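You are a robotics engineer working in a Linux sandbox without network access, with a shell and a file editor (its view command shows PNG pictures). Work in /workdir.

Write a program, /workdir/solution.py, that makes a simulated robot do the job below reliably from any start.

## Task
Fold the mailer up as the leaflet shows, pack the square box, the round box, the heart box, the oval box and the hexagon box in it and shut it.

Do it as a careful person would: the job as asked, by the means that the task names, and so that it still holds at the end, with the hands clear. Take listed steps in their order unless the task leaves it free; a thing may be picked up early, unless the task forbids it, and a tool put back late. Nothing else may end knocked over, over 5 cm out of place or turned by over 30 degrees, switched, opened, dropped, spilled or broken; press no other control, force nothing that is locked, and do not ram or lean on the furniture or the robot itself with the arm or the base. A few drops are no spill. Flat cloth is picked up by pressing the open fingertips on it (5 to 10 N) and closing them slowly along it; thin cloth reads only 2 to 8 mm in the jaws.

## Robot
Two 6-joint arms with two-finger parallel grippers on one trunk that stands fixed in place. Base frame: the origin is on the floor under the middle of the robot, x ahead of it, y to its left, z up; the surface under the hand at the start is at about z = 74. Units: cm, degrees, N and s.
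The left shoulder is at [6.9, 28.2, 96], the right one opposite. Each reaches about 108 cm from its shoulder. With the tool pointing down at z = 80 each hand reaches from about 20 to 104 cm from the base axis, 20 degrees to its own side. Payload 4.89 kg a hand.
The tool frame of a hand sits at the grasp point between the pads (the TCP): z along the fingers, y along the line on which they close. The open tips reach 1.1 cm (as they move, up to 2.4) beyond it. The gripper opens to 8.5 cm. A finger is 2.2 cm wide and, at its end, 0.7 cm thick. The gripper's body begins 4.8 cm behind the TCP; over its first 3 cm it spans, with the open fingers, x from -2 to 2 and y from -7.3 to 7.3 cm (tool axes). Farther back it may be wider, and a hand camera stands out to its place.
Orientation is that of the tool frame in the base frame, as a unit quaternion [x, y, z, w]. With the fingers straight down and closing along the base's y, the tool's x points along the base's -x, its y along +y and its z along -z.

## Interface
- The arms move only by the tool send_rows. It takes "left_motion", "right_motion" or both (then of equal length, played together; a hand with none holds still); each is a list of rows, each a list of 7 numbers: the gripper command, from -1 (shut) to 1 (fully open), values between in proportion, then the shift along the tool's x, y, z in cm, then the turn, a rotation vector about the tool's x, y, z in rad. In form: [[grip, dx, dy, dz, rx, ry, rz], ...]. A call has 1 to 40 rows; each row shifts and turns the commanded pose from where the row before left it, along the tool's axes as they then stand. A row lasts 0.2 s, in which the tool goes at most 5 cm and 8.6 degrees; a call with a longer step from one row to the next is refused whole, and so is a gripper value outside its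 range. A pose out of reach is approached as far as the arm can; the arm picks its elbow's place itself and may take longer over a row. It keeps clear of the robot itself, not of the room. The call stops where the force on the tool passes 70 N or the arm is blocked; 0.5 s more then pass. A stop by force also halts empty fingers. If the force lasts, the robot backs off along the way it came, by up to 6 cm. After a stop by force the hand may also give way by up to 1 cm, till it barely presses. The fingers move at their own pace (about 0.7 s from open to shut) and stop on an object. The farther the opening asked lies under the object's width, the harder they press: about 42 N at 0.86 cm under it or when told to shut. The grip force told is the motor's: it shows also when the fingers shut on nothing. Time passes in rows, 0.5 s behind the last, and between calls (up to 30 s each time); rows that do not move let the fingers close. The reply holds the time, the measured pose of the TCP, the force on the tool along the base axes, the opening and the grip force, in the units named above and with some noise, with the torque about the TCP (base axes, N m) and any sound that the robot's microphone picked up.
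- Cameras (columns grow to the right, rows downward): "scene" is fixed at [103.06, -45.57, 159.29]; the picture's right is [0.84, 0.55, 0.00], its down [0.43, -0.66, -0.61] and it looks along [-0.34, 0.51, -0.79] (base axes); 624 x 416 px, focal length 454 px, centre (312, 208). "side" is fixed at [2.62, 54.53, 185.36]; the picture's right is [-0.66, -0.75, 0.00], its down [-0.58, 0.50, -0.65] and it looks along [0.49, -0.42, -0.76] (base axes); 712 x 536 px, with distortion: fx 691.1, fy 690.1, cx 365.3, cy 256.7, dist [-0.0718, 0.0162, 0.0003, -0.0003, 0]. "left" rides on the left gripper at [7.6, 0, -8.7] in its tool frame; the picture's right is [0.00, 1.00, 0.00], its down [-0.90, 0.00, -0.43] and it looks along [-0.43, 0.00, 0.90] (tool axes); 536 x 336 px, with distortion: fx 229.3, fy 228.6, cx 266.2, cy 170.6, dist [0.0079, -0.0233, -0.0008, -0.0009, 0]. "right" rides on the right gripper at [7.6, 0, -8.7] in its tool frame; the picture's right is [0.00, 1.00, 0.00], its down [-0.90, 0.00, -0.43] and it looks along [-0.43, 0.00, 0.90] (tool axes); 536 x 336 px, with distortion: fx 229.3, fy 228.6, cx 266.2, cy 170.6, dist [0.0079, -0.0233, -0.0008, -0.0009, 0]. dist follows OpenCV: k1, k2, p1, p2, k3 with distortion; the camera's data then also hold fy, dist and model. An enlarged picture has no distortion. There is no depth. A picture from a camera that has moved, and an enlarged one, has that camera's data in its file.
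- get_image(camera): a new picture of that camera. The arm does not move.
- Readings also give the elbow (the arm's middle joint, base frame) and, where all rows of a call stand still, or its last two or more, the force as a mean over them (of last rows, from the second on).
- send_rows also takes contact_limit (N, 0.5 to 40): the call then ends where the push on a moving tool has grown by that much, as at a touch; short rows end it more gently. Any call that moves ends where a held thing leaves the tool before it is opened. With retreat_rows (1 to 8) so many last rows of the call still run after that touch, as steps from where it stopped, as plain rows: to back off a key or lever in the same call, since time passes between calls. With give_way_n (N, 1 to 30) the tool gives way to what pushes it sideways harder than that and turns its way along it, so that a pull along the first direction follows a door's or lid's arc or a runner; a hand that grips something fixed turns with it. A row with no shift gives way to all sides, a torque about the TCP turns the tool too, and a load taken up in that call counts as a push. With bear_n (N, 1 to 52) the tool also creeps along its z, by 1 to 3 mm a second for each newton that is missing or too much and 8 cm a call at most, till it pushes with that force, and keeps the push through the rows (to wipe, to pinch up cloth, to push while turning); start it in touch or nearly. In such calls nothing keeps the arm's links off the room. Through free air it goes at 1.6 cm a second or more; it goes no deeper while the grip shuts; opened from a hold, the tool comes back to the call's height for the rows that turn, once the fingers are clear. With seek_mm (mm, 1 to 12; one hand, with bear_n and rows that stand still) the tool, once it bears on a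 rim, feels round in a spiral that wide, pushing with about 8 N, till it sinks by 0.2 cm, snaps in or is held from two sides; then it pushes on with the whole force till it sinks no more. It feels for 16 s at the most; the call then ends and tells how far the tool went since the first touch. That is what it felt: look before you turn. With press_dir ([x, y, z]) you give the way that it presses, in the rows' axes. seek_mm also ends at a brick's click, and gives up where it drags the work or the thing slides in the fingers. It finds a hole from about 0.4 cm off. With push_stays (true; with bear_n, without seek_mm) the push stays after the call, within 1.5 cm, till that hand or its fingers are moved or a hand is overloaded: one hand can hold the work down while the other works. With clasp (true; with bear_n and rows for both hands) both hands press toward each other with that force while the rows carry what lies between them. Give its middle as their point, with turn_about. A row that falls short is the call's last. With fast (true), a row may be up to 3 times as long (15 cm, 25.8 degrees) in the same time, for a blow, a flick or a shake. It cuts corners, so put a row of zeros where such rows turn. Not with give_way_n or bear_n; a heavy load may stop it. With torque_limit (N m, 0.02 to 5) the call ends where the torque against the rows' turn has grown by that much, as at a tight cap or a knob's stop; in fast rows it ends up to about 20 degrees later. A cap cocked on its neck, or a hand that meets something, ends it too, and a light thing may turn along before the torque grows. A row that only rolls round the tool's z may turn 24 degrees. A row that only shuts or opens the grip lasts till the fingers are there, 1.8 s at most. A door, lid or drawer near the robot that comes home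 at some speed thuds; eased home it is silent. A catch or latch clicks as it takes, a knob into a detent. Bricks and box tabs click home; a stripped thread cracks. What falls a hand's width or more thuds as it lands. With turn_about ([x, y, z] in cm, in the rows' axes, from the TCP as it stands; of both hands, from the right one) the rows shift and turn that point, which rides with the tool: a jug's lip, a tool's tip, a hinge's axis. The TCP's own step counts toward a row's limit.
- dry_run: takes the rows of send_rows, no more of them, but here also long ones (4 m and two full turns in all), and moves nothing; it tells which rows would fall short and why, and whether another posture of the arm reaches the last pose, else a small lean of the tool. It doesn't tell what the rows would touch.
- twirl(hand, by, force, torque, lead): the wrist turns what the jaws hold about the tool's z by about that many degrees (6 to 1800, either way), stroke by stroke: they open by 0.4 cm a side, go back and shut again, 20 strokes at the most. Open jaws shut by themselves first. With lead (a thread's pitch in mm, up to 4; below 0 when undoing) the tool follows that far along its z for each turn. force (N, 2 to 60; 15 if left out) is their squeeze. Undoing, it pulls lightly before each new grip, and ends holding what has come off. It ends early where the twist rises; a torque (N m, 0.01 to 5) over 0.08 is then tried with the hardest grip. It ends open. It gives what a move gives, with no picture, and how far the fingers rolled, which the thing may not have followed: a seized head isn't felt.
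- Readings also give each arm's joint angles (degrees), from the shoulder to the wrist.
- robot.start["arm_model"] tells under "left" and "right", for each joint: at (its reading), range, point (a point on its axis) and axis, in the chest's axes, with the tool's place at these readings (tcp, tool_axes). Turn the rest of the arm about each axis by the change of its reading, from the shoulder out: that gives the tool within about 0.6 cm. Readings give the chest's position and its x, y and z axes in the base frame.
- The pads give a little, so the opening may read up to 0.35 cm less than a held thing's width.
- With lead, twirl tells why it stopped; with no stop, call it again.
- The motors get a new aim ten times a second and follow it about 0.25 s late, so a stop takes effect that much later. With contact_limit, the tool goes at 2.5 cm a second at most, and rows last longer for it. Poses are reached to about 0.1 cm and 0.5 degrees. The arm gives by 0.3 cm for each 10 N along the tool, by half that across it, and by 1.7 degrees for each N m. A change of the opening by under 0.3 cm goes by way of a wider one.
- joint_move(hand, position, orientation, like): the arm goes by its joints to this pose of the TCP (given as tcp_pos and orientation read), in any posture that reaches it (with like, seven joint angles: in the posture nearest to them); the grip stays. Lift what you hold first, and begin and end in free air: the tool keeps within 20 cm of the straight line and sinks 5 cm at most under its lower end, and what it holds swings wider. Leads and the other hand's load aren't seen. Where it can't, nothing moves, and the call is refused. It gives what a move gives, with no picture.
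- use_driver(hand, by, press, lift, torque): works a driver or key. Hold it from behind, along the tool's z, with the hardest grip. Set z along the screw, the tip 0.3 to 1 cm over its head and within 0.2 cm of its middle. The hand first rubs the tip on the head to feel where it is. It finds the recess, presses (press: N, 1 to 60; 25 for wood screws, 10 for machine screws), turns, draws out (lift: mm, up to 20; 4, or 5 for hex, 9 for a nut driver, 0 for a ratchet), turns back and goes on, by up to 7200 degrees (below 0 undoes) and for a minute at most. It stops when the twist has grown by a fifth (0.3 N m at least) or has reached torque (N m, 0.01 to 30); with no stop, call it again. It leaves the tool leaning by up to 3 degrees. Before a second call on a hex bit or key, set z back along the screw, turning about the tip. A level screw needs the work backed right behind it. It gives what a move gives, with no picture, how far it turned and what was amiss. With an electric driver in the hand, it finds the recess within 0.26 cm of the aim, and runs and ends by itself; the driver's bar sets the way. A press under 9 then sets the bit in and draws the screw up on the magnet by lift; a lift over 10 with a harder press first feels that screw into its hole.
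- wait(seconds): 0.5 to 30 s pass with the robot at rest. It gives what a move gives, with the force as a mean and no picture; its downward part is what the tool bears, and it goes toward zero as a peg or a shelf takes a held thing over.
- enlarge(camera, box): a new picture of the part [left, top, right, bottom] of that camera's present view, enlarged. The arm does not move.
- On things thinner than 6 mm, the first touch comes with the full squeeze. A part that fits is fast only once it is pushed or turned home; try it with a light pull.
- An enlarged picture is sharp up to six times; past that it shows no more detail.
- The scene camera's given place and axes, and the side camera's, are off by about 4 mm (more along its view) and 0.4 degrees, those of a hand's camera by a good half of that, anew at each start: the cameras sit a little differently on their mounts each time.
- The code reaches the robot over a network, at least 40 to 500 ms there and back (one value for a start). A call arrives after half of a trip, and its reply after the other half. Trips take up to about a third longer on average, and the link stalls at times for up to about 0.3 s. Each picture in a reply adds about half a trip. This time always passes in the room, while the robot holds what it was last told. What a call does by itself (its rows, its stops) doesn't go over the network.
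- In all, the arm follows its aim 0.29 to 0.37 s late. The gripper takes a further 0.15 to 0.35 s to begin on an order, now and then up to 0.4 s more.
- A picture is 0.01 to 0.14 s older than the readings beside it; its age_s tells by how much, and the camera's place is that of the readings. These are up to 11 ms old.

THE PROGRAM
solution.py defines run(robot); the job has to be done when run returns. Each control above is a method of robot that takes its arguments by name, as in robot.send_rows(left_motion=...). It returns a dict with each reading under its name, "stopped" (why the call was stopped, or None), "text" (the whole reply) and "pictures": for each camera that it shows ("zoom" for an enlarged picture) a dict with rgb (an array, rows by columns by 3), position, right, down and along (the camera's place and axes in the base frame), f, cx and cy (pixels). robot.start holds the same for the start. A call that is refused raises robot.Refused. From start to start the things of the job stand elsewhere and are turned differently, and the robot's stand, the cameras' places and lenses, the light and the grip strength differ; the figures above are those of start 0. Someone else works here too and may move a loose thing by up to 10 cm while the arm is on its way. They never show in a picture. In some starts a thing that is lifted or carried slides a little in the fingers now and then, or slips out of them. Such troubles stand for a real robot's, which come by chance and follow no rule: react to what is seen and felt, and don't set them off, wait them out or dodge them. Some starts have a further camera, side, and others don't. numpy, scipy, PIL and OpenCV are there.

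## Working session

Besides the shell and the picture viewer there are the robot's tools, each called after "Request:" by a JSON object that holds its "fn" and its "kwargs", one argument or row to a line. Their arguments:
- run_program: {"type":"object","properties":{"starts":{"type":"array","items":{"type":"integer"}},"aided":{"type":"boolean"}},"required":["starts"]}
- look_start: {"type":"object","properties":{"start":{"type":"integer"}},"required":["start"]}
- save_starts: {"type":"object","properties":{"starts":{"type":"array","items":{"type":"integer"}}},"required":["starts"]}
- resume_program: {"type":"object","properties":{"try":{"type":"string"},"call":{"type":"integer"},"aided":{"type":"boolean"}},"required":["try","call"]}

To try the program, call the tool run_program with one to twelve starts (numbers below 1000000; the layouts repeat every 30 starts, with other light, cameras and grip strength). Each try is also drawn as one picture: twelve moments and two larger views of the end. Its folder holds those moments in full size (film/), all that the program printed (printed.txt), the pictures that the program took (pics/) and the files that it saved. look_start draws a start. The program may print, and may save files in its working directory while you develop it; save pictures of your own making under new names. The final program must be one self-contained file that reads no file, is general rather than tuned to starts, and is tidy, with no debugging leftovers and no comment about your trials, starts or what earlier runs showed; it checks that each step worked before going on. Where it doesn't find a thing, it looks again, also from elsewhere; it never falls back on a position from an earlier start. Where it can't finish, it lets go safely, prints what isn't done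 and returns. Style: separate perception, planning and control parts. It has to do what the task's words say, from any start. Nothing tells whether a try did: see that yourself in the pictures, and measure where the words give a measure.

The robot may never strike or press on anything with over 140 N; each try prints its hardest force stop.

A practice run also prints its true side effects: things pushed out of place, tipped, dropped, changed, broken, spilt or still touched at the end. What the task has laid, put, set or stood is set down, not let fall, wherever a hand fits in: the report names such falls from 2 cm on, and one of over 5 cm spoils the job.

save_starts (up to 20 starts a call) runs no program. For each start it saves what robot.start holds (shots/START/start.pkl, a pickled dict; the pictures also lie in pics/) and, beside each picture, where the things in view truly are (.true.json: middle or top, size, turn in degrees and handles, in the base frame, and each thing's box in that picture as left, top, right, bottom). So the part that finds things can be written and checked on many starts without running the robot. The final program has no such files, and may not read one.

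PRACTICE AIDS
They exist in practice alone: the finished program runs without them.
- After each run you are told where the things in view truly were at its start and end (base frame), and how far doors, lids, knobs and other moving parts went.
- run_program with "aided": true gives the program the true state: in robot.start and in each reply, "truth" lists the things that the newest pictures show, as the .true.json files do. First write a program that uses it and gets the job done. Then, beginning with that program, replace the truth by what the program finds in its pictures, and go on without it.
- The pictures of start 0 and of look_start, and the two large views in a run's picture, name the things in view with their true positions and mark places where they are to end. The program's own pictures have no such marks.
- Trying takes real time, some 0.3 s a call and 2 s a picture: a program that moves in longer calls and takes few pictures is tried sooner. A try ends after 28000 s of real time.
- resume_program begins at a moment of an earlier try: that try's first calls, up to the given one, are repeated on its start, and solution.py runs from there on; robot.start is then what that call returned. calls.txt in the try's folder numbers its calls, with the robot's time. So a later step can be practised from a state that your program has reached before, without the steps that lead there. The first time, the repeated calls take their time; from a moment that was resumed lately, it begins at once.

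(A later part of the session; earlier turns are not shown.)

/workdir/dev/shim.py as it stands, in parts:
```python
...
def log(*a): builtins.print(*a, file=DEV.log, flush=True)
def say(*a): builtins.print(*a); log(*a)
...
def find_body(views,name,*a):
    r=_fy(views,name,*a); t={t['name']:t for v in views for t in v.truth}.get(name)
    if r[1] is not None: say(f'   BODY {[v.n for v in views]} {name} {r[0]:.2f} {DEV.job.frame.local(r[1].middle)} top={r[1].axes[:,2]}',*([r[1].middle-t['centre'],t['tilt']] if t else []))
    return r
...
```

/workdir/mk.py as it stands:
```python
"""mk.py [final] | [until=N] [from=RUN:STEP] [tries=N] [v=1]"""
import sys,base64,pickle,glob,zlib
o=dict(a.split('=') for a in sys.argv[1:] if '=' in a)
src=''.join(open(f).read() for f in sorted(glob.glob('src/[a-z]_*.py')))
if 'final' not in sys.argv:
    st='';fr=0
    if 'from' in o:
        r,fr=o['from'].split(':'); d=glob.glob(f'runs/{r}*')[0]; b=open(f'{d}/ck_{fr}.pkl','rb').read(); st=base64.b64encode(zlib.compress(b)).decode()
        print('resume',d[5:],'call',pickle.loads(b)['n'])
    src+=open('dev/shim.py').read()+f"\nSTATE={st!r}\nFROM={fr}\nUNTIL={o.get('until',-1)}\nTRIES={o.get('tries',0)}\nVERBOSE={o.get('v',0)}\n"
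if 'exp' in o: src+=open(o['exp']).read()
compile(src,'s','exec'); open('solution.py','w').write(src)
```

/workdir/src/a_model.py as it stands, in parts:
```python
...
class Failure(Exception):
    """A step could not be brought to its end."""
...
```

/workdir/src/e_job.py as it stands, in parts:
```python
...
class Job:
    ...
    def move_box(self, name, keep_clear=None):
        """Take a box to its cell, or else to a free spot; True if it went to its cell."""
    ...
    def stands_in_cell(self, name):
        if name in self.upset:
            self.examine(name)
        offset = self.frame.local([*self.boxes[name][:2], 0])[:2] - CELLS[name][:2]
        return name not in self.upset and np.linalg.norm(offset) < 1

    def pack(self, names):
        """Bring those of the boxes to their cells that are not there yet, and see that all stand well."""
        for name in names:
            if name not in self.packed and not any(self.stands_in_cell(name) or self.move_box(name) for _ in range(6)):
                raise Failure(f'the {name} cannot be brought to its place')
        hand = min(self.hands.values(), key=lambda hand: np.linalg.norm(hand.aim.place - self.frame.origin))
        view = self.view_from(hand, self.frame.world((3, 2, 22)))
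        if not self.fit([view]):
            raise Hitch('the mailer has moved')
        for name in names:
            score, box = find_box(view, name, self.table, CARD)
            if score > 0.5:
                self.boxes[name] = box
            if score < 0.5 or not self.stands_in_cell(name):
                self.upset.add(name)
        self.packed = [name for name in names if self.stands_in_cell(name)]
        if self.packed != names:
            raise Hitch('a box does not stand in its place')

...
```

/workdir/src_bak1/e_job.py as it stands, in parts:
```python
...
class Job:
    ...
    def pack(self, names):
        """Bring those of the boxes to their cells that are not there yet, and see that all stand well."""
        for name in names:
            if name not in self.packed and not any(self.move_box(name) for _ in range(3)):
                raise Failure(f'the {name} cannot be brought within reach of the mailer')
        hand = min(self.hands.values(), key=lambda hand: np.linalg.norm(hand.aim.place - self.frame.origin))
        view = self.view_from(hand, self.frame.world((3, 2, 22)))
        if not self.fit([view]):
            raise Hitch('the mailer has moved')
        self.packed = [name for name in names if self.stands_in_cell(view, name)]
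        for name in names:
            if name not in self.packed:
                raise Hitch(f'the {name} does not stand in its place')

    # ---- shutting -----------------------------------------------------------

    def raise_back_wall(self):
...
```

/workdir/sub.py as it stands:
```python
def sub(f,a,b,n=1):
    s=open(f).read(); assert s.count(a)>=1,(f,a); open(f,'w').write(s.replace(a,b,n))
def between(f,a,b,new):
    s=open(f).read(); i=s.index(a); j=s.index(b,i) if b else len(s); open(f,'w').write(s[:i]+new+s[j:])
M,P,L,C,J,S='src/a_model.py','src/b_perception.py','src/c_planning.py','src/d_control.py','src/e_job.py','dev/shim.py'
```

Request:
{"fn": "run_program", "kwargs": {
  "starts": [14,17,18,19],
  "aided": true
}}

```text
start 14: the program ran to its end; ended at 1407 s after 509 calls; force stops 0; side effects: sample oval was dropped, not set down; square box was let fall 5 cm into its place; oval box was let fall 5 cm into its place; picture: runs/059_start14/film.png
truly, at the start (base frame, cm): mailer middle [76.0, -5.9, 74.1], turned 19.0 degrees; square box middle [79.9, -27.2, 75.5], turned 158.0 degrees; mailer inside top [76.0, -5.8, 74.3], turned 19.0 degrees; round box middle [70.4, 27.3, 75.5], turned 149.0 degrees; heart box middle [70.6, -30.1, 75.3], turned 144.0 degrees; oval box middle [87.2, 16.8, 75.4], turned 125.0 degrees; hexagon box middle [91.2, -33.0, 75.5], turned 38.0 degrees; mailer left lid wing middle [60.5, 8.1, 74.1], turned to 0.0 degrees (shut 90.0, open 0.0); mailer lid flap middle [67.7, 18.9, 74.1], turned to 0.0 degrees (shut 90.0, open 0.0); mailer lid middle [70.3, 11.1, 74.1], turned to 0.0 degrees (shut 90.0, open 0.0); mailer left back ear middle [62.5, -0.8, 74.1], turned to 0.0 degrees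 (shut 90.0, open 0.0); mailer back wall middle [73.1, 2.8, 74.1], turned to -0.0 degrees (shut 90.0, open 0.0); mailer right lid wing middle [80.0, 14.6, 74.1], turned to 0.0 degrees (shut 90.0, open 0.0); mailer left front ear middle [68.4, -18.4, 74.1], turned to -0.0 degrees (shut 90.0, open 0.0); mailer left side middle [65.4, -9.5, 74.1], turned to 0.0 degrees (shut 90.0, open 0.0); mailer right back ear middle [83.7, 6.3, 74.1], turned to 0.0 degrees (shut 90.0, open 0.0)
truly, at the end (base frame, cm): mailer middle [68.1, -8.6, 74.2], turned 1.0 degrees; square box middle [74.9, -13.1, 76.4], turned -177.0 degrees; mailer inside top [68.1, -8.4, 74.3], turned 1.0 degrees; round box middle [62.3, -10.9, 75.8], turned -31.0 degrees; heart box middle [70.2, -6.3, 75.6], turned 45.0 degrees; oval box middle [76.6, 0.9, 75.7], turned 156.0 degrees; hexagon box middle [63.2, -5.9, 75.8], turned 151.0 degrees; mailer wall top middle [68.1, -15.4, 78.2], turned to 93.6 degrees (shut 90.0, open 0.0); mailer right side middle [77.2, -8.5, 76.2], turned to 89.7 degrees (shut 90.0, open 0.0); mailer right back ear middle [74.9, -1.3, 76.2], turned to 79.5 degrees (shut 90.0, open 0.0); mailer inner wall middle [68.1, -15.0, 76.2], turned to 85.4 degrees (shut 90.0, open 0.0); mailer right front ear middle [74.7, -15.4, 76.2], turned to 89.5 degrees (shut 90.0, open 0.0); mailer front wall middle [68.1, -15.8, 76.2], turned to 89.3 degrees (shut 90.0, open 0.0); mailer left back ear middle [61.1, -1.4, 76.2], turned to 79.2 degrees (shut 90.0, open 0.0); mailer back wall middle [68.0, 0.6, 74.2], turned to -0.0 degrees (shut 90.0, open 0.0); mailer left side middle [58.9, -8.7, 76.2], turned to 89.9 degrees (shut 90.0, open 0.0)
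truly, parts that move: mailer left lid wing turns from 90 (shut) to 0 (open) degrees: 0 at the start, -0.9 to 164.1 on the way, 98.2 at the end; mailer lid flap turns from 90 (shut) to 0 (open) degrees: 0 at the start, -0.1 to 135.8 on the way, 79.2 at the end; mailer lid turns from 90 (shut) to 0 (open) degrees: 0 at the start, -0.2 to 0.3 on the way, 0.1 at the end; mailer left back ear turns from 90 (shut) to 0 (open) degrees: 0 at the start, -48.8 to 138 on the way, 79.2 at the end; mailer back wall turns from 90 (shut) to 0 (open) degrees: -0 at the start, -0.3 to 0.3 on the way, -0 at the end; mailer right lid wing turns from 90 (shut) to 0 (open) degrees: 0 at the start, 0 to 155.4 on the way, 92.7 at the end; mailer left front ear turns from 90 (shut) to 0 (open) degrees: -0 at the start, -48.8 to 144.3 on the way, 89.5 at the end; mailer left side turns from 90 (shut) to 0 (open) degrees: 0 at the start, -0.2 to 151.5 on the way, 89.9 at the end
DROP square box at [ 6.4  -6.32  9.04] -> [ 6.79 -4.58  2.4 ] tilt 90
  !! [243] pack the square box: forced drop
   BODY [251, 253, 255, 257] square box 0.57 [ 6.55 -4.54  3.4 ] top=[0.02 1.   0.09] [-0.22  0.03  1.  ] 90
   BODY [259, 261, 263, 265] square box 0.76 [ 6.74 -4.77  2.5 ] top=[-0.06  1.   -0.04] [-0.03 -0.19  0.1 ] 90
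GAVE UP pack the square box no grasp of the square box is within reach
DROP round box at [ 0.12 25.91  8.74] -> [ 0.37 32.96  1.5 ] tilt 180
  !! [280] pack the round box: forced drop
   BODY [288, 290, 292, 294] round box 0.98 [ 0.43 32.88  1.57] top=[-0.02 -0.01 -1.  ] [ 0.06 -0.08  0.07] 180
   BODY [296, 298, 300, 302] round box 0.97 [ 0.43 32.87  1.58] top=[-0.01 -0.   -1.  ] [ 0.06 -0.09  0.08] 180
   BODY [313, 315, 317, 319] round box 0.96 [ 3.85 33.29  2.23] top=[-1.    0.01 -0.  ] [ 0.08 -0.04  0.03] 90
   BODY [321, 323, 325, 327] round box 0.96 [ 3.85 33.29  2.2 ] top=[-1.    0.02 -0.01] [ 0.08 -0.04  0.  ] 90
   BODY [338, 340, 342, 344] round box 0.96 [ 6.96 33.21  1.57] top=[0.01 0.   1.  ] [-0.01 -0.01  0.07] 0
DROP heart box at [ 1.7  -6.87  8.51] -> [ 1.12 -6.5   5.7 ] tilt 3
  !! [371] pack the heart box: forced drop
   BODY [379, 381, 383, 385] heart box 0.94 [ 1.45 -7.48  5.68] top=[-0.    0.07  1.  ] [ 0.22 -0.91 -0.02] 3
   BODY [387, 389, 391, 393] heart box 0.94 [ 1.43 -7.44  5.68] top=[-0.05  0.08  1.  ] [ 0.21 -0.88 -0.02] 3
   BODY [395, 397, 399, 401] heart box 0.94 [ 1.44 -7.45  5.68] top=[-0.03  0.05  1.  ] [ 0.22 -0.88 -0.02] 3
   BODY [415, 417, 419, 421] heart box 0.95 [  1.4  -15.7    1.35] top=[ 0.   -0.02  1.  ] [0.89 0.06 0.05] 0
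DROP oval box at [8.27 9.42 8.7 ] -> [8.23 9.47 1.7 ] tilt 0
  !! [448] pack the oval box: forced drop
   BODY [456, 458, 460, 462] oval box 0.91 [8.62 9.28 1.76] top=[ 0.08 -0.04  1.  ] [ 0.13 -0.12  0.06] 0
GAVE UP pack the oval box no grasp of the oval box is within reach
  !! [475] pack the hexagon box: stopped in row 10 (right hand): the held thing left the tool; the commanded pose is now the measured one
   BODY [485, 487, 489] hexagon box 0.96 [ 19.29 -21.23   1.53] top=[0.01 0.01 1.  ] [ 0.03 -0.11  0.03] 0
   BODY [491, 493, 495] hexagon box 0.97 [ 19.28 -21.18   1.54] top=[-0.    0.01  1.  ] [ 0.02 -0.07  0.04] 0
cpu 89 t 1406.4

start 17: the program ran to its end; ended at 1662 s after 626 calls; force stops 0; side effects: none; picture: runs/059_start17/film.png
truly, at the start (base frame, cm): mailer middle [77.1, -12.4, 74.1], turned 21.0 degrees; square box middle [78.9, -37.2, 75.5], turned 174.0 degrees; mailer inside top [77.0, -12.2, 74.3], turned 21.0 degrees; round box middle [65.4, 25.6, 75.5], turned 12.0 degrees; heart box middle [62.6, -32.3, 75.3], turned -45.0 degrees; oval box middle [87.0, 20.6, 75.4], turned 97.0 degrees; hexagon box middle [98.3, -34.1, 75.5], turned -96.0 degrees; mailer lid flap middle [67.9, 12.1, 74.1], turned to 0.0 degrees (shut 90.0, open 0.0); mailer left front ear middle [69.9, -25.1, 74.1], turned to -0.0 degrees (shut 90.0, open 0.0); mailer left lid wing middle [61.1, 1.0, 74.1], turned to 0.0 degrees (shut 90.0, open 0.0); mailer lid middle [70.8, 4.4, 74.1], turned to -0.0 degrees (shut 90.0, open 0.0); mailer left side middle [66.6, -16.4, 74.1], turned to 0.0 degrees (shut 90.0, open 0.0); mailer inner wall middle [82.0, -25.5, 74.1], turned to 0.0 degrees (shut 90.0, open 0.0); mailer wall top middle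 [81.2, -23.3, 74.1], turned to -0.0 degrees (shut 90.0, open 0.0); mailer front wall middle [80.3, -21.0, 74.1], turned to -0.0 degrees (shut 90.0, open 0.0); mailer left back ear middle [63.4, -7.8, 74.1], turned to 0.0 degrees (shut 90.0, open 0.0)
truly, at the end (base frame, cm): mailer middle [69.1, -10.2, 74.1], turned 1.0 degrees; square box middle [74.7, -12.5, 75.8], turned -179.0 degrees; mailer inside top [69.1, -10.0, 74.3], turned 1.0 degrees; round box middle [63.2, -12.8, 75.8], turned 102.0 degrees; heart box middle [71.2, -6.4, 75.6], turned 135.0 degrees; oval box middle [68.9, -12.9, 75.7], turned -179.0 degrees; hexagon box middle [64.2, -7.5, 75.8], turned 91.0 degrees; mailer wall top middle [69.2, -17.1, 78.2], turned to 93.6 degrees (shut 90.0, open 0.0); mailer right side middle [78.3, -10.0, 76.2], turned to 90.4 degrees (shut 90.0, open 0.0); mailer right back ear middle [75.8, -2.9, 76.2], turned to 80.3 degrees (shut 90.0, open 0.0); mailer inner wall middle [69.2, -16.7, 76.2], turned to 85.4 degrees (shut 90.0, open 0.0); mailer right front ear middle [75.8, -16.9, 76.2], turned to 89.5 degrees (shut 90.0, open 0.0); mailer front wall middle [69.2, -17.4, 76.2], turned to 89.3 degrees (shut 90.0, open 0.0); mailer left back ear middle [62.2, -3.2, 76.2], turned to 83.3 degrees (shut 90.0, open 0.0); mailer back wall middle [69.0, -1.0, 74.1], turned to 0.0 degrees (shut 90.0, open 0.0); mailer left side middle [60.0, -10.4, 76.2], turned to 90.6 degrees (shut 90.0, open 0.0)
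truly, parts that move: mailer lid flap turns from 90 (shut) to 0 (open) degrees: 0 at the start, 0 to 134.1 on the way, 77.8 at the end; mailer left front ear turns from 90 (shut) to 0 (open) degrees: -0 at the start, -67.2 to 140.6 on the way, 89.5 at the end; mailer left lid wing turns from 90 (shut) to 0 (open) degrees: 0 at the start, 0 to 161.1 on the way, 96.2 at the end; mailer lid turns from 90 (shut) to 0 (open) degrees: -0 at the start, -0.3 to 0.3 on the way, -0 at the end; mailer left side turns from 90 (shut) to 0 (open) degrees: 0 at the start, -0.7 to 157.7 on the way, 90.6 at the end; mailer inner wall turns from 90 (shut) to 0 (open) degrees: 0 at the start, -0.2 to 108.8 on the way, 85.4 at the end; mailer wall top turns from 90 (shut) to 0 (open) degrees: -0 at the start, -0 to 98.6 on the way, 93.6 at the end; mailer front wall turns from 90 (shut) to 0 (open) degrees: -0 at the start, -0 to 90.7 on the way, 89.3 at the end
8] -> [-3.97 22.3   1.8 ] tilt 0
  !! [299] pack the round box: forced drop
   BODY [307, 309, 311, 313] round box 0.94 [-4.   22.21  1.99] top=[-0.07  0.07  1.  ] [-0.01 -0.01  0.19] 0
DROP heart box at [-0.46 -5.58  8.44] -> [-1.21 -3.68  2.6 ] tilt 90
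  !! [343] pack the heart box: forced drop
   BODY [351, 353, 355, 357] heart box 0.92 [-1.31 -3.85  1.74] top=[-0.05  1.    0.02] [-0.1  -0.09 -0.86] 90
   BODY [359, 361, 363, 365] heart box 0.91 [-1.29 -3.79  1.82] top=[-0.03  1.    0.03] [-0.09 -0.02 -0.78] 90
  !! [368] pack the heart box: something is in the way of the fingers
   BODY [377, 379, 381, 383] heart box 0.92 [-1.3  -3.81  1.77] top=[-0.04  1.    0.01] [-0.04 -0.06 -0.83] 90
   BODY [385, 387, 389, 391] heart box 0.91 [-1.28 -3.76  1.81] top=[-0.04  1.    0.03] [-0.01 -0.01 -0.79] 90
   BODY [405, 407, 409, 411] heart box 0.96 [ -1.5  -15.29   1.43] top=[-0.99  0.13  0.  ] [-0.01 -0.05 -0.87] 90
   BODY [413, 415, 417, 419] heart box 0.96 [ -1.52 -15.32   1.45] top=[-0.99  0.13  0.  ] [-0.02 -0.08 -0.85] 90
   BODY [430, 432, 434, 436] heart box 0.95 [  0.41 -15.95   1.39] top=[ 0.03 -0.01  1.  ] [-0.88  0.03  0.09] 0
DROP oval box at [ 9.72 14.99  8.75] -> [13.98 15.96  1.8 ] tilt 90
  !! [463] pack the oval box: forced drop
   BODY [471, 473, 475, 477] oval box 0.95 [13.92 15.88  1.93] top=[ 0.89 -0.45  0.01] [-0.04 -0.01  0.13] 90
   BODY [479, 481, 483, 485] oval box 0.95 [13.92 15.88  1.93] top=[ 0.89 -0.46  0.01] [-0.05 -0.02  0.13] 90
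   BODY [496, 498, 500] oval box 0.96 [16.38 25.3   1.91] top=[ 0.34  0.94 -0.02] [ 0.02 -0.05  0.11] 90
   BODY [502, 504, 506] oval box 0.97 [16.39 25.31  1.87] top=[ 0.34  0.94 -0.01] [ 0.02 -0.04  0.07] 90
   BODY [517, 519, 521] oval box 0.96 [16.29 25.3   1.52] top=[0.   0.01 1.  ] [ 0.03 -0.05  0.12] 0
DROP hexagon box at [ 9.51 -9.    8.84] -> [ 11.   -14.36   1.5 ] tilt 180
  !! [548] pack the hexagon box: forced drop
   BODY [556, 558, 560, 562] hexagon box 0.97 [ 10.92 -14.53   1.57] top=[-0.  0. -1.] [0.   0.02 0.07] 180
   BODY [564, 566, 568, 570] hexagon box 0.98 [ 10.93 -14.52   1.55] top=[-0.01  0.   -1.  ] [0.01 0.03 0.05] 180
   BODY [581, 583, 585, 587] hexagon box 0.96 [ 12.72 -15.04   2.19] top=[ 0.43 -0.9  -0.  ] [-0.08  0.05 -0.01] 90
   BODY [589, 591, 593, 595] hexagon box 0.96 [ 12.72 -15.03   2.19] top=[ 0.44 -0.9   0.  ] [-0.08  0.05 -0.01] 90
   BODY [606, 608, 610, 612] hexagon box 0.97 [ 12.14 -14.88   1.58] top=[ 0.02 -0.01  1.  ] [ 0.03 -0.    0.08] 0
cpu 111 t 1661.4

start 18: the program ran to its end; ended at 1708 s after 649 calls; force stops 0; side effects: none; picture: runs/059_start18/film.png
truly, at the start (base frame, cm): mailer middle [82.4, -11.0, 74.1], turned -7.0 degrees; square box middle [97.7, -34.3, 75.5], turned -85.0 degrees; mailer inside top [82.5, -10.9, 74.3], turned -7.0 degrees; round box middle [70.6, 22.8, 75.5], turned 37.0 degrees; heart box middle [76.5, -37.8, 75.3], turned 111.0 degrees; oval box middle [84.9, 35.5, 75.4], turned -177.0 degrees; hexagon box middle [89.3, -37.4, 75.5], turned 101.0 degrees; mailer left lid wing middle [74.5, 8.3, 74.1], turned to 0.0 degrees (shut 90.0, open 0.0); mailer left front ear middle [70.2, -19.0, 74.1], turned to -0.0 degrees (shut 90.0, open 0.0);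 mailer left back ear middle [72.5, -0.6, 74.1], turned to 0.0 degrees (shut 90.0, open 0.0); mailer lid flap middle [85.6, 15.0, 74.1], turned to 0.0 degrees (shut 90.0, open 0.0); mailer lid middle [84.6, 6.8, 74.1], turned to 0.0 degrees (shut 90.0, open 0.0); mailer inner wall middle [80.7, -24.9, 74.1], turned to 0.0 degrees (shut 90.0, open 0.0); mailer left side middle [71.3, -9.7, 74.1], turned to 0.0 degrees (shut 90.0, open 0.0); mailer wall top middle [81.0, -22.6, 74.1], turned to -0.0 degrees (shut 90.0, open 0.0); mailer front wall middle [81.3, -20.2, 74.1], turned to -0.0 degrees (shut 90.0, open 0.0)
truly, at the end (base frame, cm): mailer middle [73.4, -9.1, 74.1], turned -1.0 degrees; square box middle [78.7, -11.4, 75.8], turned -1.0 degrees; mailer inside top [73.4, -8.9, 74.3], turned -1.0 degrees; round box middle [68.0, -11.2, 75.8], turned 43.0 degrees; heart box middle [74.2, -6.7, 75.6], turned -47.0 degrees; oval box middle [73.4, -11.7, 75.7], turned 178.0 degrees; hexagon box middle [68.5, -6.1, 75.8], turned -91.0 degrees; mailer wall top middle [73.3, -15.9, 78.2], turned to 93.0 degrees (shut 90.0, open 0.0); mailer right back ear middle [80.5, -2.0, 76.2], turned to 79.1 degrees (shut 90.0, open 0.0); mailer right side middle [82.6, -9.3, 76.2], turned to 89.6 degrees (shut 90.0, open 0.0); mailer inner wall middle [73.3, -15.5, 76.2], turned to 86.0 degrees (shut 90.0, open 0.0); mailer right front ear middle [79.9, -16.1, 76.2], turned to 89.5 degrees (shut 90.0, open 0.0); mailer front wall middle [73.3, -16.3, 76.2], turned to 89.3 degrees (shut 90.0, open 0.0); mailer left back ear middle [66.7, -1.7, 76.2], turned to 80.7 degrees (shut 90.0, open 0.0); mailer back wall middle [73.6, 0.2, 74.1], turned to 0.0 degrees (shut 90.0,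 open 0.0); mailer left side middle [64.3, -8.9, 76.2], turned to 89.7 degrees (shut 90.0, open 0.0)
truly, parts that move: mailer left lid wing turns from 90 (shut) to 0 (open) degrees: 0 at the start, 0 to 165.9 on the way, 99.1 at the end; mailer left front ear turns from 90 (shut) to 0 (open) degrees: -0 at the start, -34.8 to 142.6 on the way, 89.5 at the end; mailer left back ear turns from 90 (shut) to 0 (open) degrees: 0 at the start, -34.8 to 140.8 on the way, 80.7 at the end; mailer lid flap turns from 90 (shut) to 0 (open) degrees: 0 at the start, 0 to 134.7 on the way, 77.4 at the end; mailer lid turns from 90 (shut) to 0 (open) degrees: 0 at the start, -0.2 to 0.3 on the way, -0 at the end; mailer inner wall turns from 90 (shut) to 0 (open) degrees: 0 at the start, -0.2 to 122.9 on the way, 86 at the end; mailer left side turns from 90 (shut) to 0 (open) degrees: 0 at the start, -2 to 148 on the way, 89.7 at the end; mailer wall top turns from 90 (shut) to 0 (open) degrees: -0 at the start, -0 to 95.3 on the way, 93 at the end
  1.  ] [0.01 0.09 0.17] 0
DROP round box at [-4.89 26.35  8.98] -> [-4.93 29.7   2.2 ] tilt 90
  !! [317] pack the round box: forced drop
   BODY [325, 327, 329, 331] round box 0.97 [-4.48 29.74  2.26] top=[0.02 1.   0.03] [ 0.01 -0.03  0.06] 90
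   BODY [333, 335, 337, 339] round box 0.97 [-4.48 29.73  2.3 ] top=[0.02 1.   0.03] [ 0.01 -0.04  0.1 ] 90
   BODY [350, 352, 354, 356] round box 0.98 [-3.94 33.35  1.55] top=[0. 0. 1.] [0.   0.07 0.05] 0
DROP heart box at [ 2.05 -8.46  8.6 ] -> [ 1.96 -9.39  2.3 ] tilt 90
  !! [383] pack the heart box: forced drop
   BODY [391, 393, 395, 397] heart box 0.95 [ 1.83 -9.41  1.46] top=[-0.   -1.    0.01] [ 0.    0.05 -0.84] 90
   BODY [399, 401, 403, 405] heart box 0.96 [ 1.83 -9.39  1.41] top=[-0. -1.  0.] [ 0.    0.07 -0.89] 90
   BODY [419, 421, 423, 425] heart box 0.96 [  2.37 -15.36   1.42] top=[-0.01 -0.    1.  ] [ 0.88 -0.01  0.12] 0
  !! [433] pack the heart box: stopped in row 2 (right hand): the held thing left the tool; the commanded pose is now the measured one
   BODY [443, 445, 447, 449] heart box 0.95 [  1.85 -15.91   1.43] top=[-0.03  0.    1.  ] [0.87 0.03 0.13] 0
DROP oval box at [ 5.51 23.3   8.9 ] -> [ 5.06 21.23  2.1 ] tilt 90
  !! [476] pack the oval box: forced drop
   BODY [484, 486, 488, 490] oval box 0.92 [ 5.41 21.26  2.23] top=[ 0.4  -0.91 -0.01] [-0.05  0.05  0.13] 90
   BODY [492, 494, 496, 498] oval box 0.93 [ 5.44 21.29  2.21] top=[ 0.4  -0.91 -0.02] [-0.02  0.08  0.11] 90
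   BODY [512, 514, 516, 518] oval box 0.97 [ 8.52 32.8   1.84] top=[ 0.84  0.54 -0.  ] [0.01 0.05 0.04] 90
   BODY [520, 522, 524, 526] oval box 0.97 [ 8.53 32.8   1.86] top=[0.84 0.54 0.  ] [0.02 0.05 0.06] 90
   BODY [537, 539, 541, 543] oval box 0.97 [ 7.88 32.69  1.45] top=[ 0.02 -0.    1.  ] [-0.03  0.05  0.05] 0
DROP hexagon box at [ 2.93 -8.23  8.97] -> [ 2.97 -9.31  2.2 ] tilt 90
  !! [570] pack the hexagon box: forced drop
   BODY [578, 580, 582, 584] hexagon box 0.95 [ 2.8  -9.41  2.25] top=[-0.09 -1.    0.01] [-0.01  0.03  0.05] 90
   BODY [586, 588, 590, 592] hexagon box 0.96 [ 2.8  -9.39  2.24] top=[-0.1 -1.   0. ] [-0.01  0.05  0.04] 90
   BODY [606, 608, 610, 612] hexagon box 0.96 [  2.64 -15.16   1.6 ] top=[ 0. -0.  1.] [-0.03  0.08  0.1 ] 0
  !! [619] pack the hexagon box: stopped in row 4 (right hand): the held thing left the tool; the commanded pose is now the measured one
   BODY [629, 631, 633, 635] hexagon box 0.96 [  2.73 -15.09   1.58] top=[-0.  0.  1.] [-0.02  0.11  0.08] 0
cpu 110 t 1707.3

start 19: the program ran to its end; ended at 1276 s after 534 calls; force stops 0; side effects: sample round was dropped, not set down; round box was let fall 5 cm into its place; picture: runs/059_start19/film.png
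truly, at the start (base frame, cm): mailer middle [77.2, -10.8, 74.1], turned -5.0 degrees; square box middle [71.2, -37.0, 75.5], turned -166.0 degrees; mailer inside top [77.2, -10.6, 74.3], turned -5.0 degrees; round box middle [85.2, 21.4, 75.5], turned -106.0 degrees; heart box middle [92.7, -37.0, 75.3], turned -83.0 degrees; oval box middle [65.6, 19.9, 75.4], turned -72.0 degrees; hexagon box middle [103.0, -36.0, 75.5], turned -12.0 degrees; mailer left lid wing middle [68.6, 8.2, 74.1], turned to 0.0 degrees (shut 90.0, open 0.0); mailer lid flap middle [79.5, 15.3, 74.1], turned to 0.0 degrees (shut 90.0, open 0.0); mailer lid middle [78.8, 7.1, 74.1], turned to 0.0 degrees (shut 90.0, open 0.0); mailer left back ear middle [66.9, -0.7, 74.1], turned to 0.0 degrees (shut 90.0, open 0.0); mailer back wall middle [78.0, -1.6, 74.1], turned to -0.0 degrees (shut 90.0, open 0.0); mailer left front ear middle [65.3, -19.2, 74.1], turned to -0.0 degrees (shut 90.0, open 0.0); mailer right lid wing middle [89.0, 6.4, 74.1], turned to 0.0 degrees (shut 90.0, open 0.0); mailer inner wall middle [76.0, -24.7, 74.1], turned to 0.0 degrees (shut 90.0, open 0.0); mailer left side middle [66.1, -9.8, 74.1], turned to 0.0 degrees (shut 90.0, open 0.0)
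truly, at the end (base frame, cm): mailer middle [68.7, -9.1, 74.1], turned -1.0 degrees; square box middle [74.0, -11.5, 75.8], turned -91.0 degrees; mailer inside top [68.7, -8.9, 74.3], turned -1.0 degrees; round box middle [75.1, 12.7, 75.8], turned -106.0 degrees; heart box middle [70.6, -6.7, 75.6], turned 45.0 degrees; oval box middle [68.6, -11.7, 75.7], turned 1.0 degrees; hexagon box middle [63.7, -6.0, 75.8], turned -151.0 degrees; mailer wall top middle [68.5, -15.9, 78.2], turned to 93.0 degrees (shut 90.0, open 0.0); mailer right back ear middle [75.7, -1.9, 76.2], turned to 76.9 degrees (shut 90.0, open 0.0); mailer right side middle [77.8, -9.3, 76.2], turned to 89.7 degrees (shut 90.0, open 0.0); mailer inner wall middle [68.6, -15.5, 76.2], turned to 86.0 degrees (shut 90.0, open 0.0); mailer right front ear middle [75.1, -16.0, 76.2], turned to 89.5 degrees (shut 90.0, open 0.0); mailer front wall middle [68.5, -16.3, 76.2], turned to 89.3 degrees (shut 90.0, open 0.0); mailer left back ear middle [62.0, -1.8, 76.2], turned to 81.9 degrees (shut 90.0, open 0.0); mailer back wall middle [68.9, 0.2, 74.2], turned to 0.0 degrees (shut 90.0, open 0.0); mailer left side middle [59.5, -8.9, 76.2], turned to 89.7 degrees (shut 90.0, open 0.0)
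truly, parts that move: mailer left lid wing turns from 90 (shut) to 0 (open) degrees: 0 at the start, 0 to 165.2 on the way, 98.7 at the end; mailer lid flap turns from 90 (shut) to 0 (open) degrees: 0 at the start, 0 to 138.4 on the way, 80.4 at the end; mailer lid turns from 90 (shut) to 0 (open) degrees: 0 at the start, -0.2 to 0.3 on the way, -0 at the end; mailer left back ear turns from 90 (shut) to 0 (open) degrees: 0 at the start, -29.8 to 143 on the way, 81.9 at the end; mailer back wall turns from 90 (shut) to 0 (open) degrees: -0 at the start, -0.2 to 0.3 on the way, 0 at the end; mailer left front ear turns from 90 (shut) to 0 (open) degrees: -0 at the start, -29.8 to 139.1 on the way, 89.5 at the end; mailer right lid wing turns from 90 (shut) to 0 (open) degrees: 0 at the start, 0 to 155.8 on the way, 92.8 at the end; mailer inner wall turns from 90 (shut) to 0 (open) degrees: 0 at the start, -0.2 to 124.5 on the way, 86 at the end
DROP square box at [ 5.1  -4.51  9.07] -> [ 6.13 -1.7   2.4 ] tilt 90
  !! [247] pack the square box: forced drop
   BODY [255, 257, 259, 261] square box 0.89 [ 6.04 -1.68  2.46] top=[0.01 1.   0.  ] [-0.1  -0.03  0.06] 90
   BODY [263, 265, 267, 269] square box 0.89 [ 6.02 -1.67  2.49] top=[ 0.01  1.   -0.  ] [-0.12 -0.02  0.09] 90
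   BODY [283, 285, 287, 289] square box 0.95 [  5.67 -15.74   2.06] top=[-0.98  0.18  0.  ] [ 0.    0.01 -0.04] 90
   BODY [291, 293, 295, 297] square box 0.95 [  5.67 -15.74   2.04] top=[-0.98  0.17 -0.01] [-0.    0.01 -0.06] 90
   BODY [308, 310, 312, 314] square box 0.88 [  7.94 -15.51   1.47] top=[0.01 0.   1.  ] [-0.03  0.02 -0.03] 0
DROP round box at [ 5.87 21.95  9.01] -> [ 5.95 21.97  1.8 ] tilt 0
  !! [341] pack the round box: forced drop
   BODY [349, 351, 353, 355] round box 0.96 [ 6.1  21.87  1.75] top=[-0.01  0.01  1.  ] [-0.04 -0.   -0.05] 0
GAVE UP pack the round box no grasp of the round box is within reach
DROP heart box at [10.45 -9.15  8.64] -> [  9.37 -10.99   1.3 ] tilt 0
  !! [370] pack the heart box: forced drop
   BODY [378, 380, 382, 384] heart box 0.86 [  9.56 -10.82   1.26] top=[0.01 0.06 1.  ] [ 0.2   0.18 -0.04] 0
DROP oval box at [-2.69 22.1   8.73] -> [-2.69 22.12  1.7 ] tilt 0
  !! [414] pack the oval box: forced drop
   BODY [422, 424, 426, 428] oval box 0.90 [-2.24 22.17  1.67] top=[-0.01  0.04  1.  ] [-0.06  0.03 -0.03] 0
DROP hexagon box at [ 8.37 -6.98  8.98] -> [ 8.62 -6.53  5.9 ] tilt 2
  !! [470] pack the hexagon box: forced drop
   BODY [478, 480, 482, 484] hexagon box 0.97 [ 8.5  -6.71  5.8 ] top=[-0.01  0.02  1.  ] [-0.01  0.02 -0.1 ] 2
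   BODY [486, 488, 490, 492] hexagon box 0.98 [ 8.5  -6.72  5.76] top=[-0.02  0.04  1.  ] [-0.    0.02 -0.14] 2
   BODY [494, 496, 498, 500] hexagon box 0.98 [ 8.49 -6.72  5.78] top=[-0.02  0.03  1.  ] [-0.01  0.02 -0.12] 2
   BODY [514, 516, 518, 520] hexagon box 0.98 [  9.07 -15.45   1.43] top=[0.03 0.   1.  ] [-0.05  0.08 -0.07] 0
cpu 85 t 1275.5
```

```bash
cd /workdir && cat > tmp1.py <<'EOF'
from sub import *
sub(J,"""            if name not in self.packed and not any(self.stands_in_cell(name) or self.move_box(name) for _ in range(6)):
                raise Failure(f'the {name} cannot be brought to its place')
""","""            if name not in self.packed:
                if not any(self.move_box(name) for _ in range(6)):
                    raise Failure(f'the {name} cannot be brought to its place')
                self.packed.append(name)
""")
sub(S,"if r[1] is not None: say(f'   BODY","if r[1] is not None: log(f'   BODY")
EOF
python3 tmp1.py; python3 mk.py; grep -h -B4 "!!.*held thing" runs/05[0-6]*/log.txt | grep -v "FIT\|BOX" | cut -c1-130 | grep -B1 '!!' | grep -v '^--' | head -40
```

```text
[253] 611 r17 p=[ 8.94 21.64  8.78] e=[ 8.34 18.94  0.19] F=[-0.31  0.6  -0.1 ] o=0.01 stopped in row 9 (right hand): the held thi
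  !! [253] pack the heart box: stopped in row 9 (right hand): the held thing left the tool; the commanded pose is now the measured
[288] 682 l15 p=[ 15.49 -12.12   9.01] e=[15.93 -9.52  0.19] F=[-0.81  1.29  0.7 ] o=0.0 stopped in row 8 (left hand): the held th
  !! [288] pack the oval box: stopped in row 8 (left hand): the held thing left the tool; the commanded pose is now the measured o
[229] 551 l17 p=[-3.43 24.69  9.04] e=[ 2.17 27.09  0.05] F=[ 0.2 -0.   0.7] o=3.98/0 stopped in row 8 (left hand): the held thing
  !! [229] pack the round box: stopped in row 8 (left hand): the held thing left the tool; the commanded pose is now the measured 
[285] 693 l17 p=[-2.65 20.15  9.05] e=[-2.65 22.75  0.16] F=[-1.6   0.18  0.  ] o=3.11/0 stopped in row 9 (left hand): the held th
  !! [285] pack the oval box: stopped in row 9 (left hand): the held thing left the tool; the commanded pose is now the measured o
[320] 829 r4 p=[ 10.04 -22.09   8.92] e=[ 0.05 -0.04 -0.08] F=[-0.33  0.38 -0.2 ] o=3.88/0 stopped in row 4 (right hand): the held
  !! [320] pack the hexagon box: stopped in row 4 (right hand): the held thing left the tool; the commanded pose is now the measur
[359] 945 l4 p=[19.87 40.92  8.81] e=[-0.07 -0.09 -0.08] F=[0.  0.5 0. ] o=3.01/0 stopped in row 4 (left hand): the held thing lef
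  !! [359] pack the oval box: stopped in row 4 (left hand): the held thing left the tool; the commanded pose is now the measured o
[44] 102 r15 p=[ -4.07 -24.18   8.77] e=[0.07 0.11 0.08] F=[ 0.47 -0.82  0.  ] o=3.79/0 stopped in row 15 (right hand): the held t
  !! [44] raise the sides: stopped in row 15 (right hand): the held thing left the tool; the commanded pose is now the measured on
[350] 919 r17 p=[ 9.17 -8.12  8.74] e=[  8.57 -11.62   0.15] F=[0.2 0.2 0. ] o=3.75/0 stopped in row 12 (right hand): the held thi
  !! [350] pack the heart box: stopped in row 12 (right hand): the held thing left the tool; the commanded pose is now the measure
```

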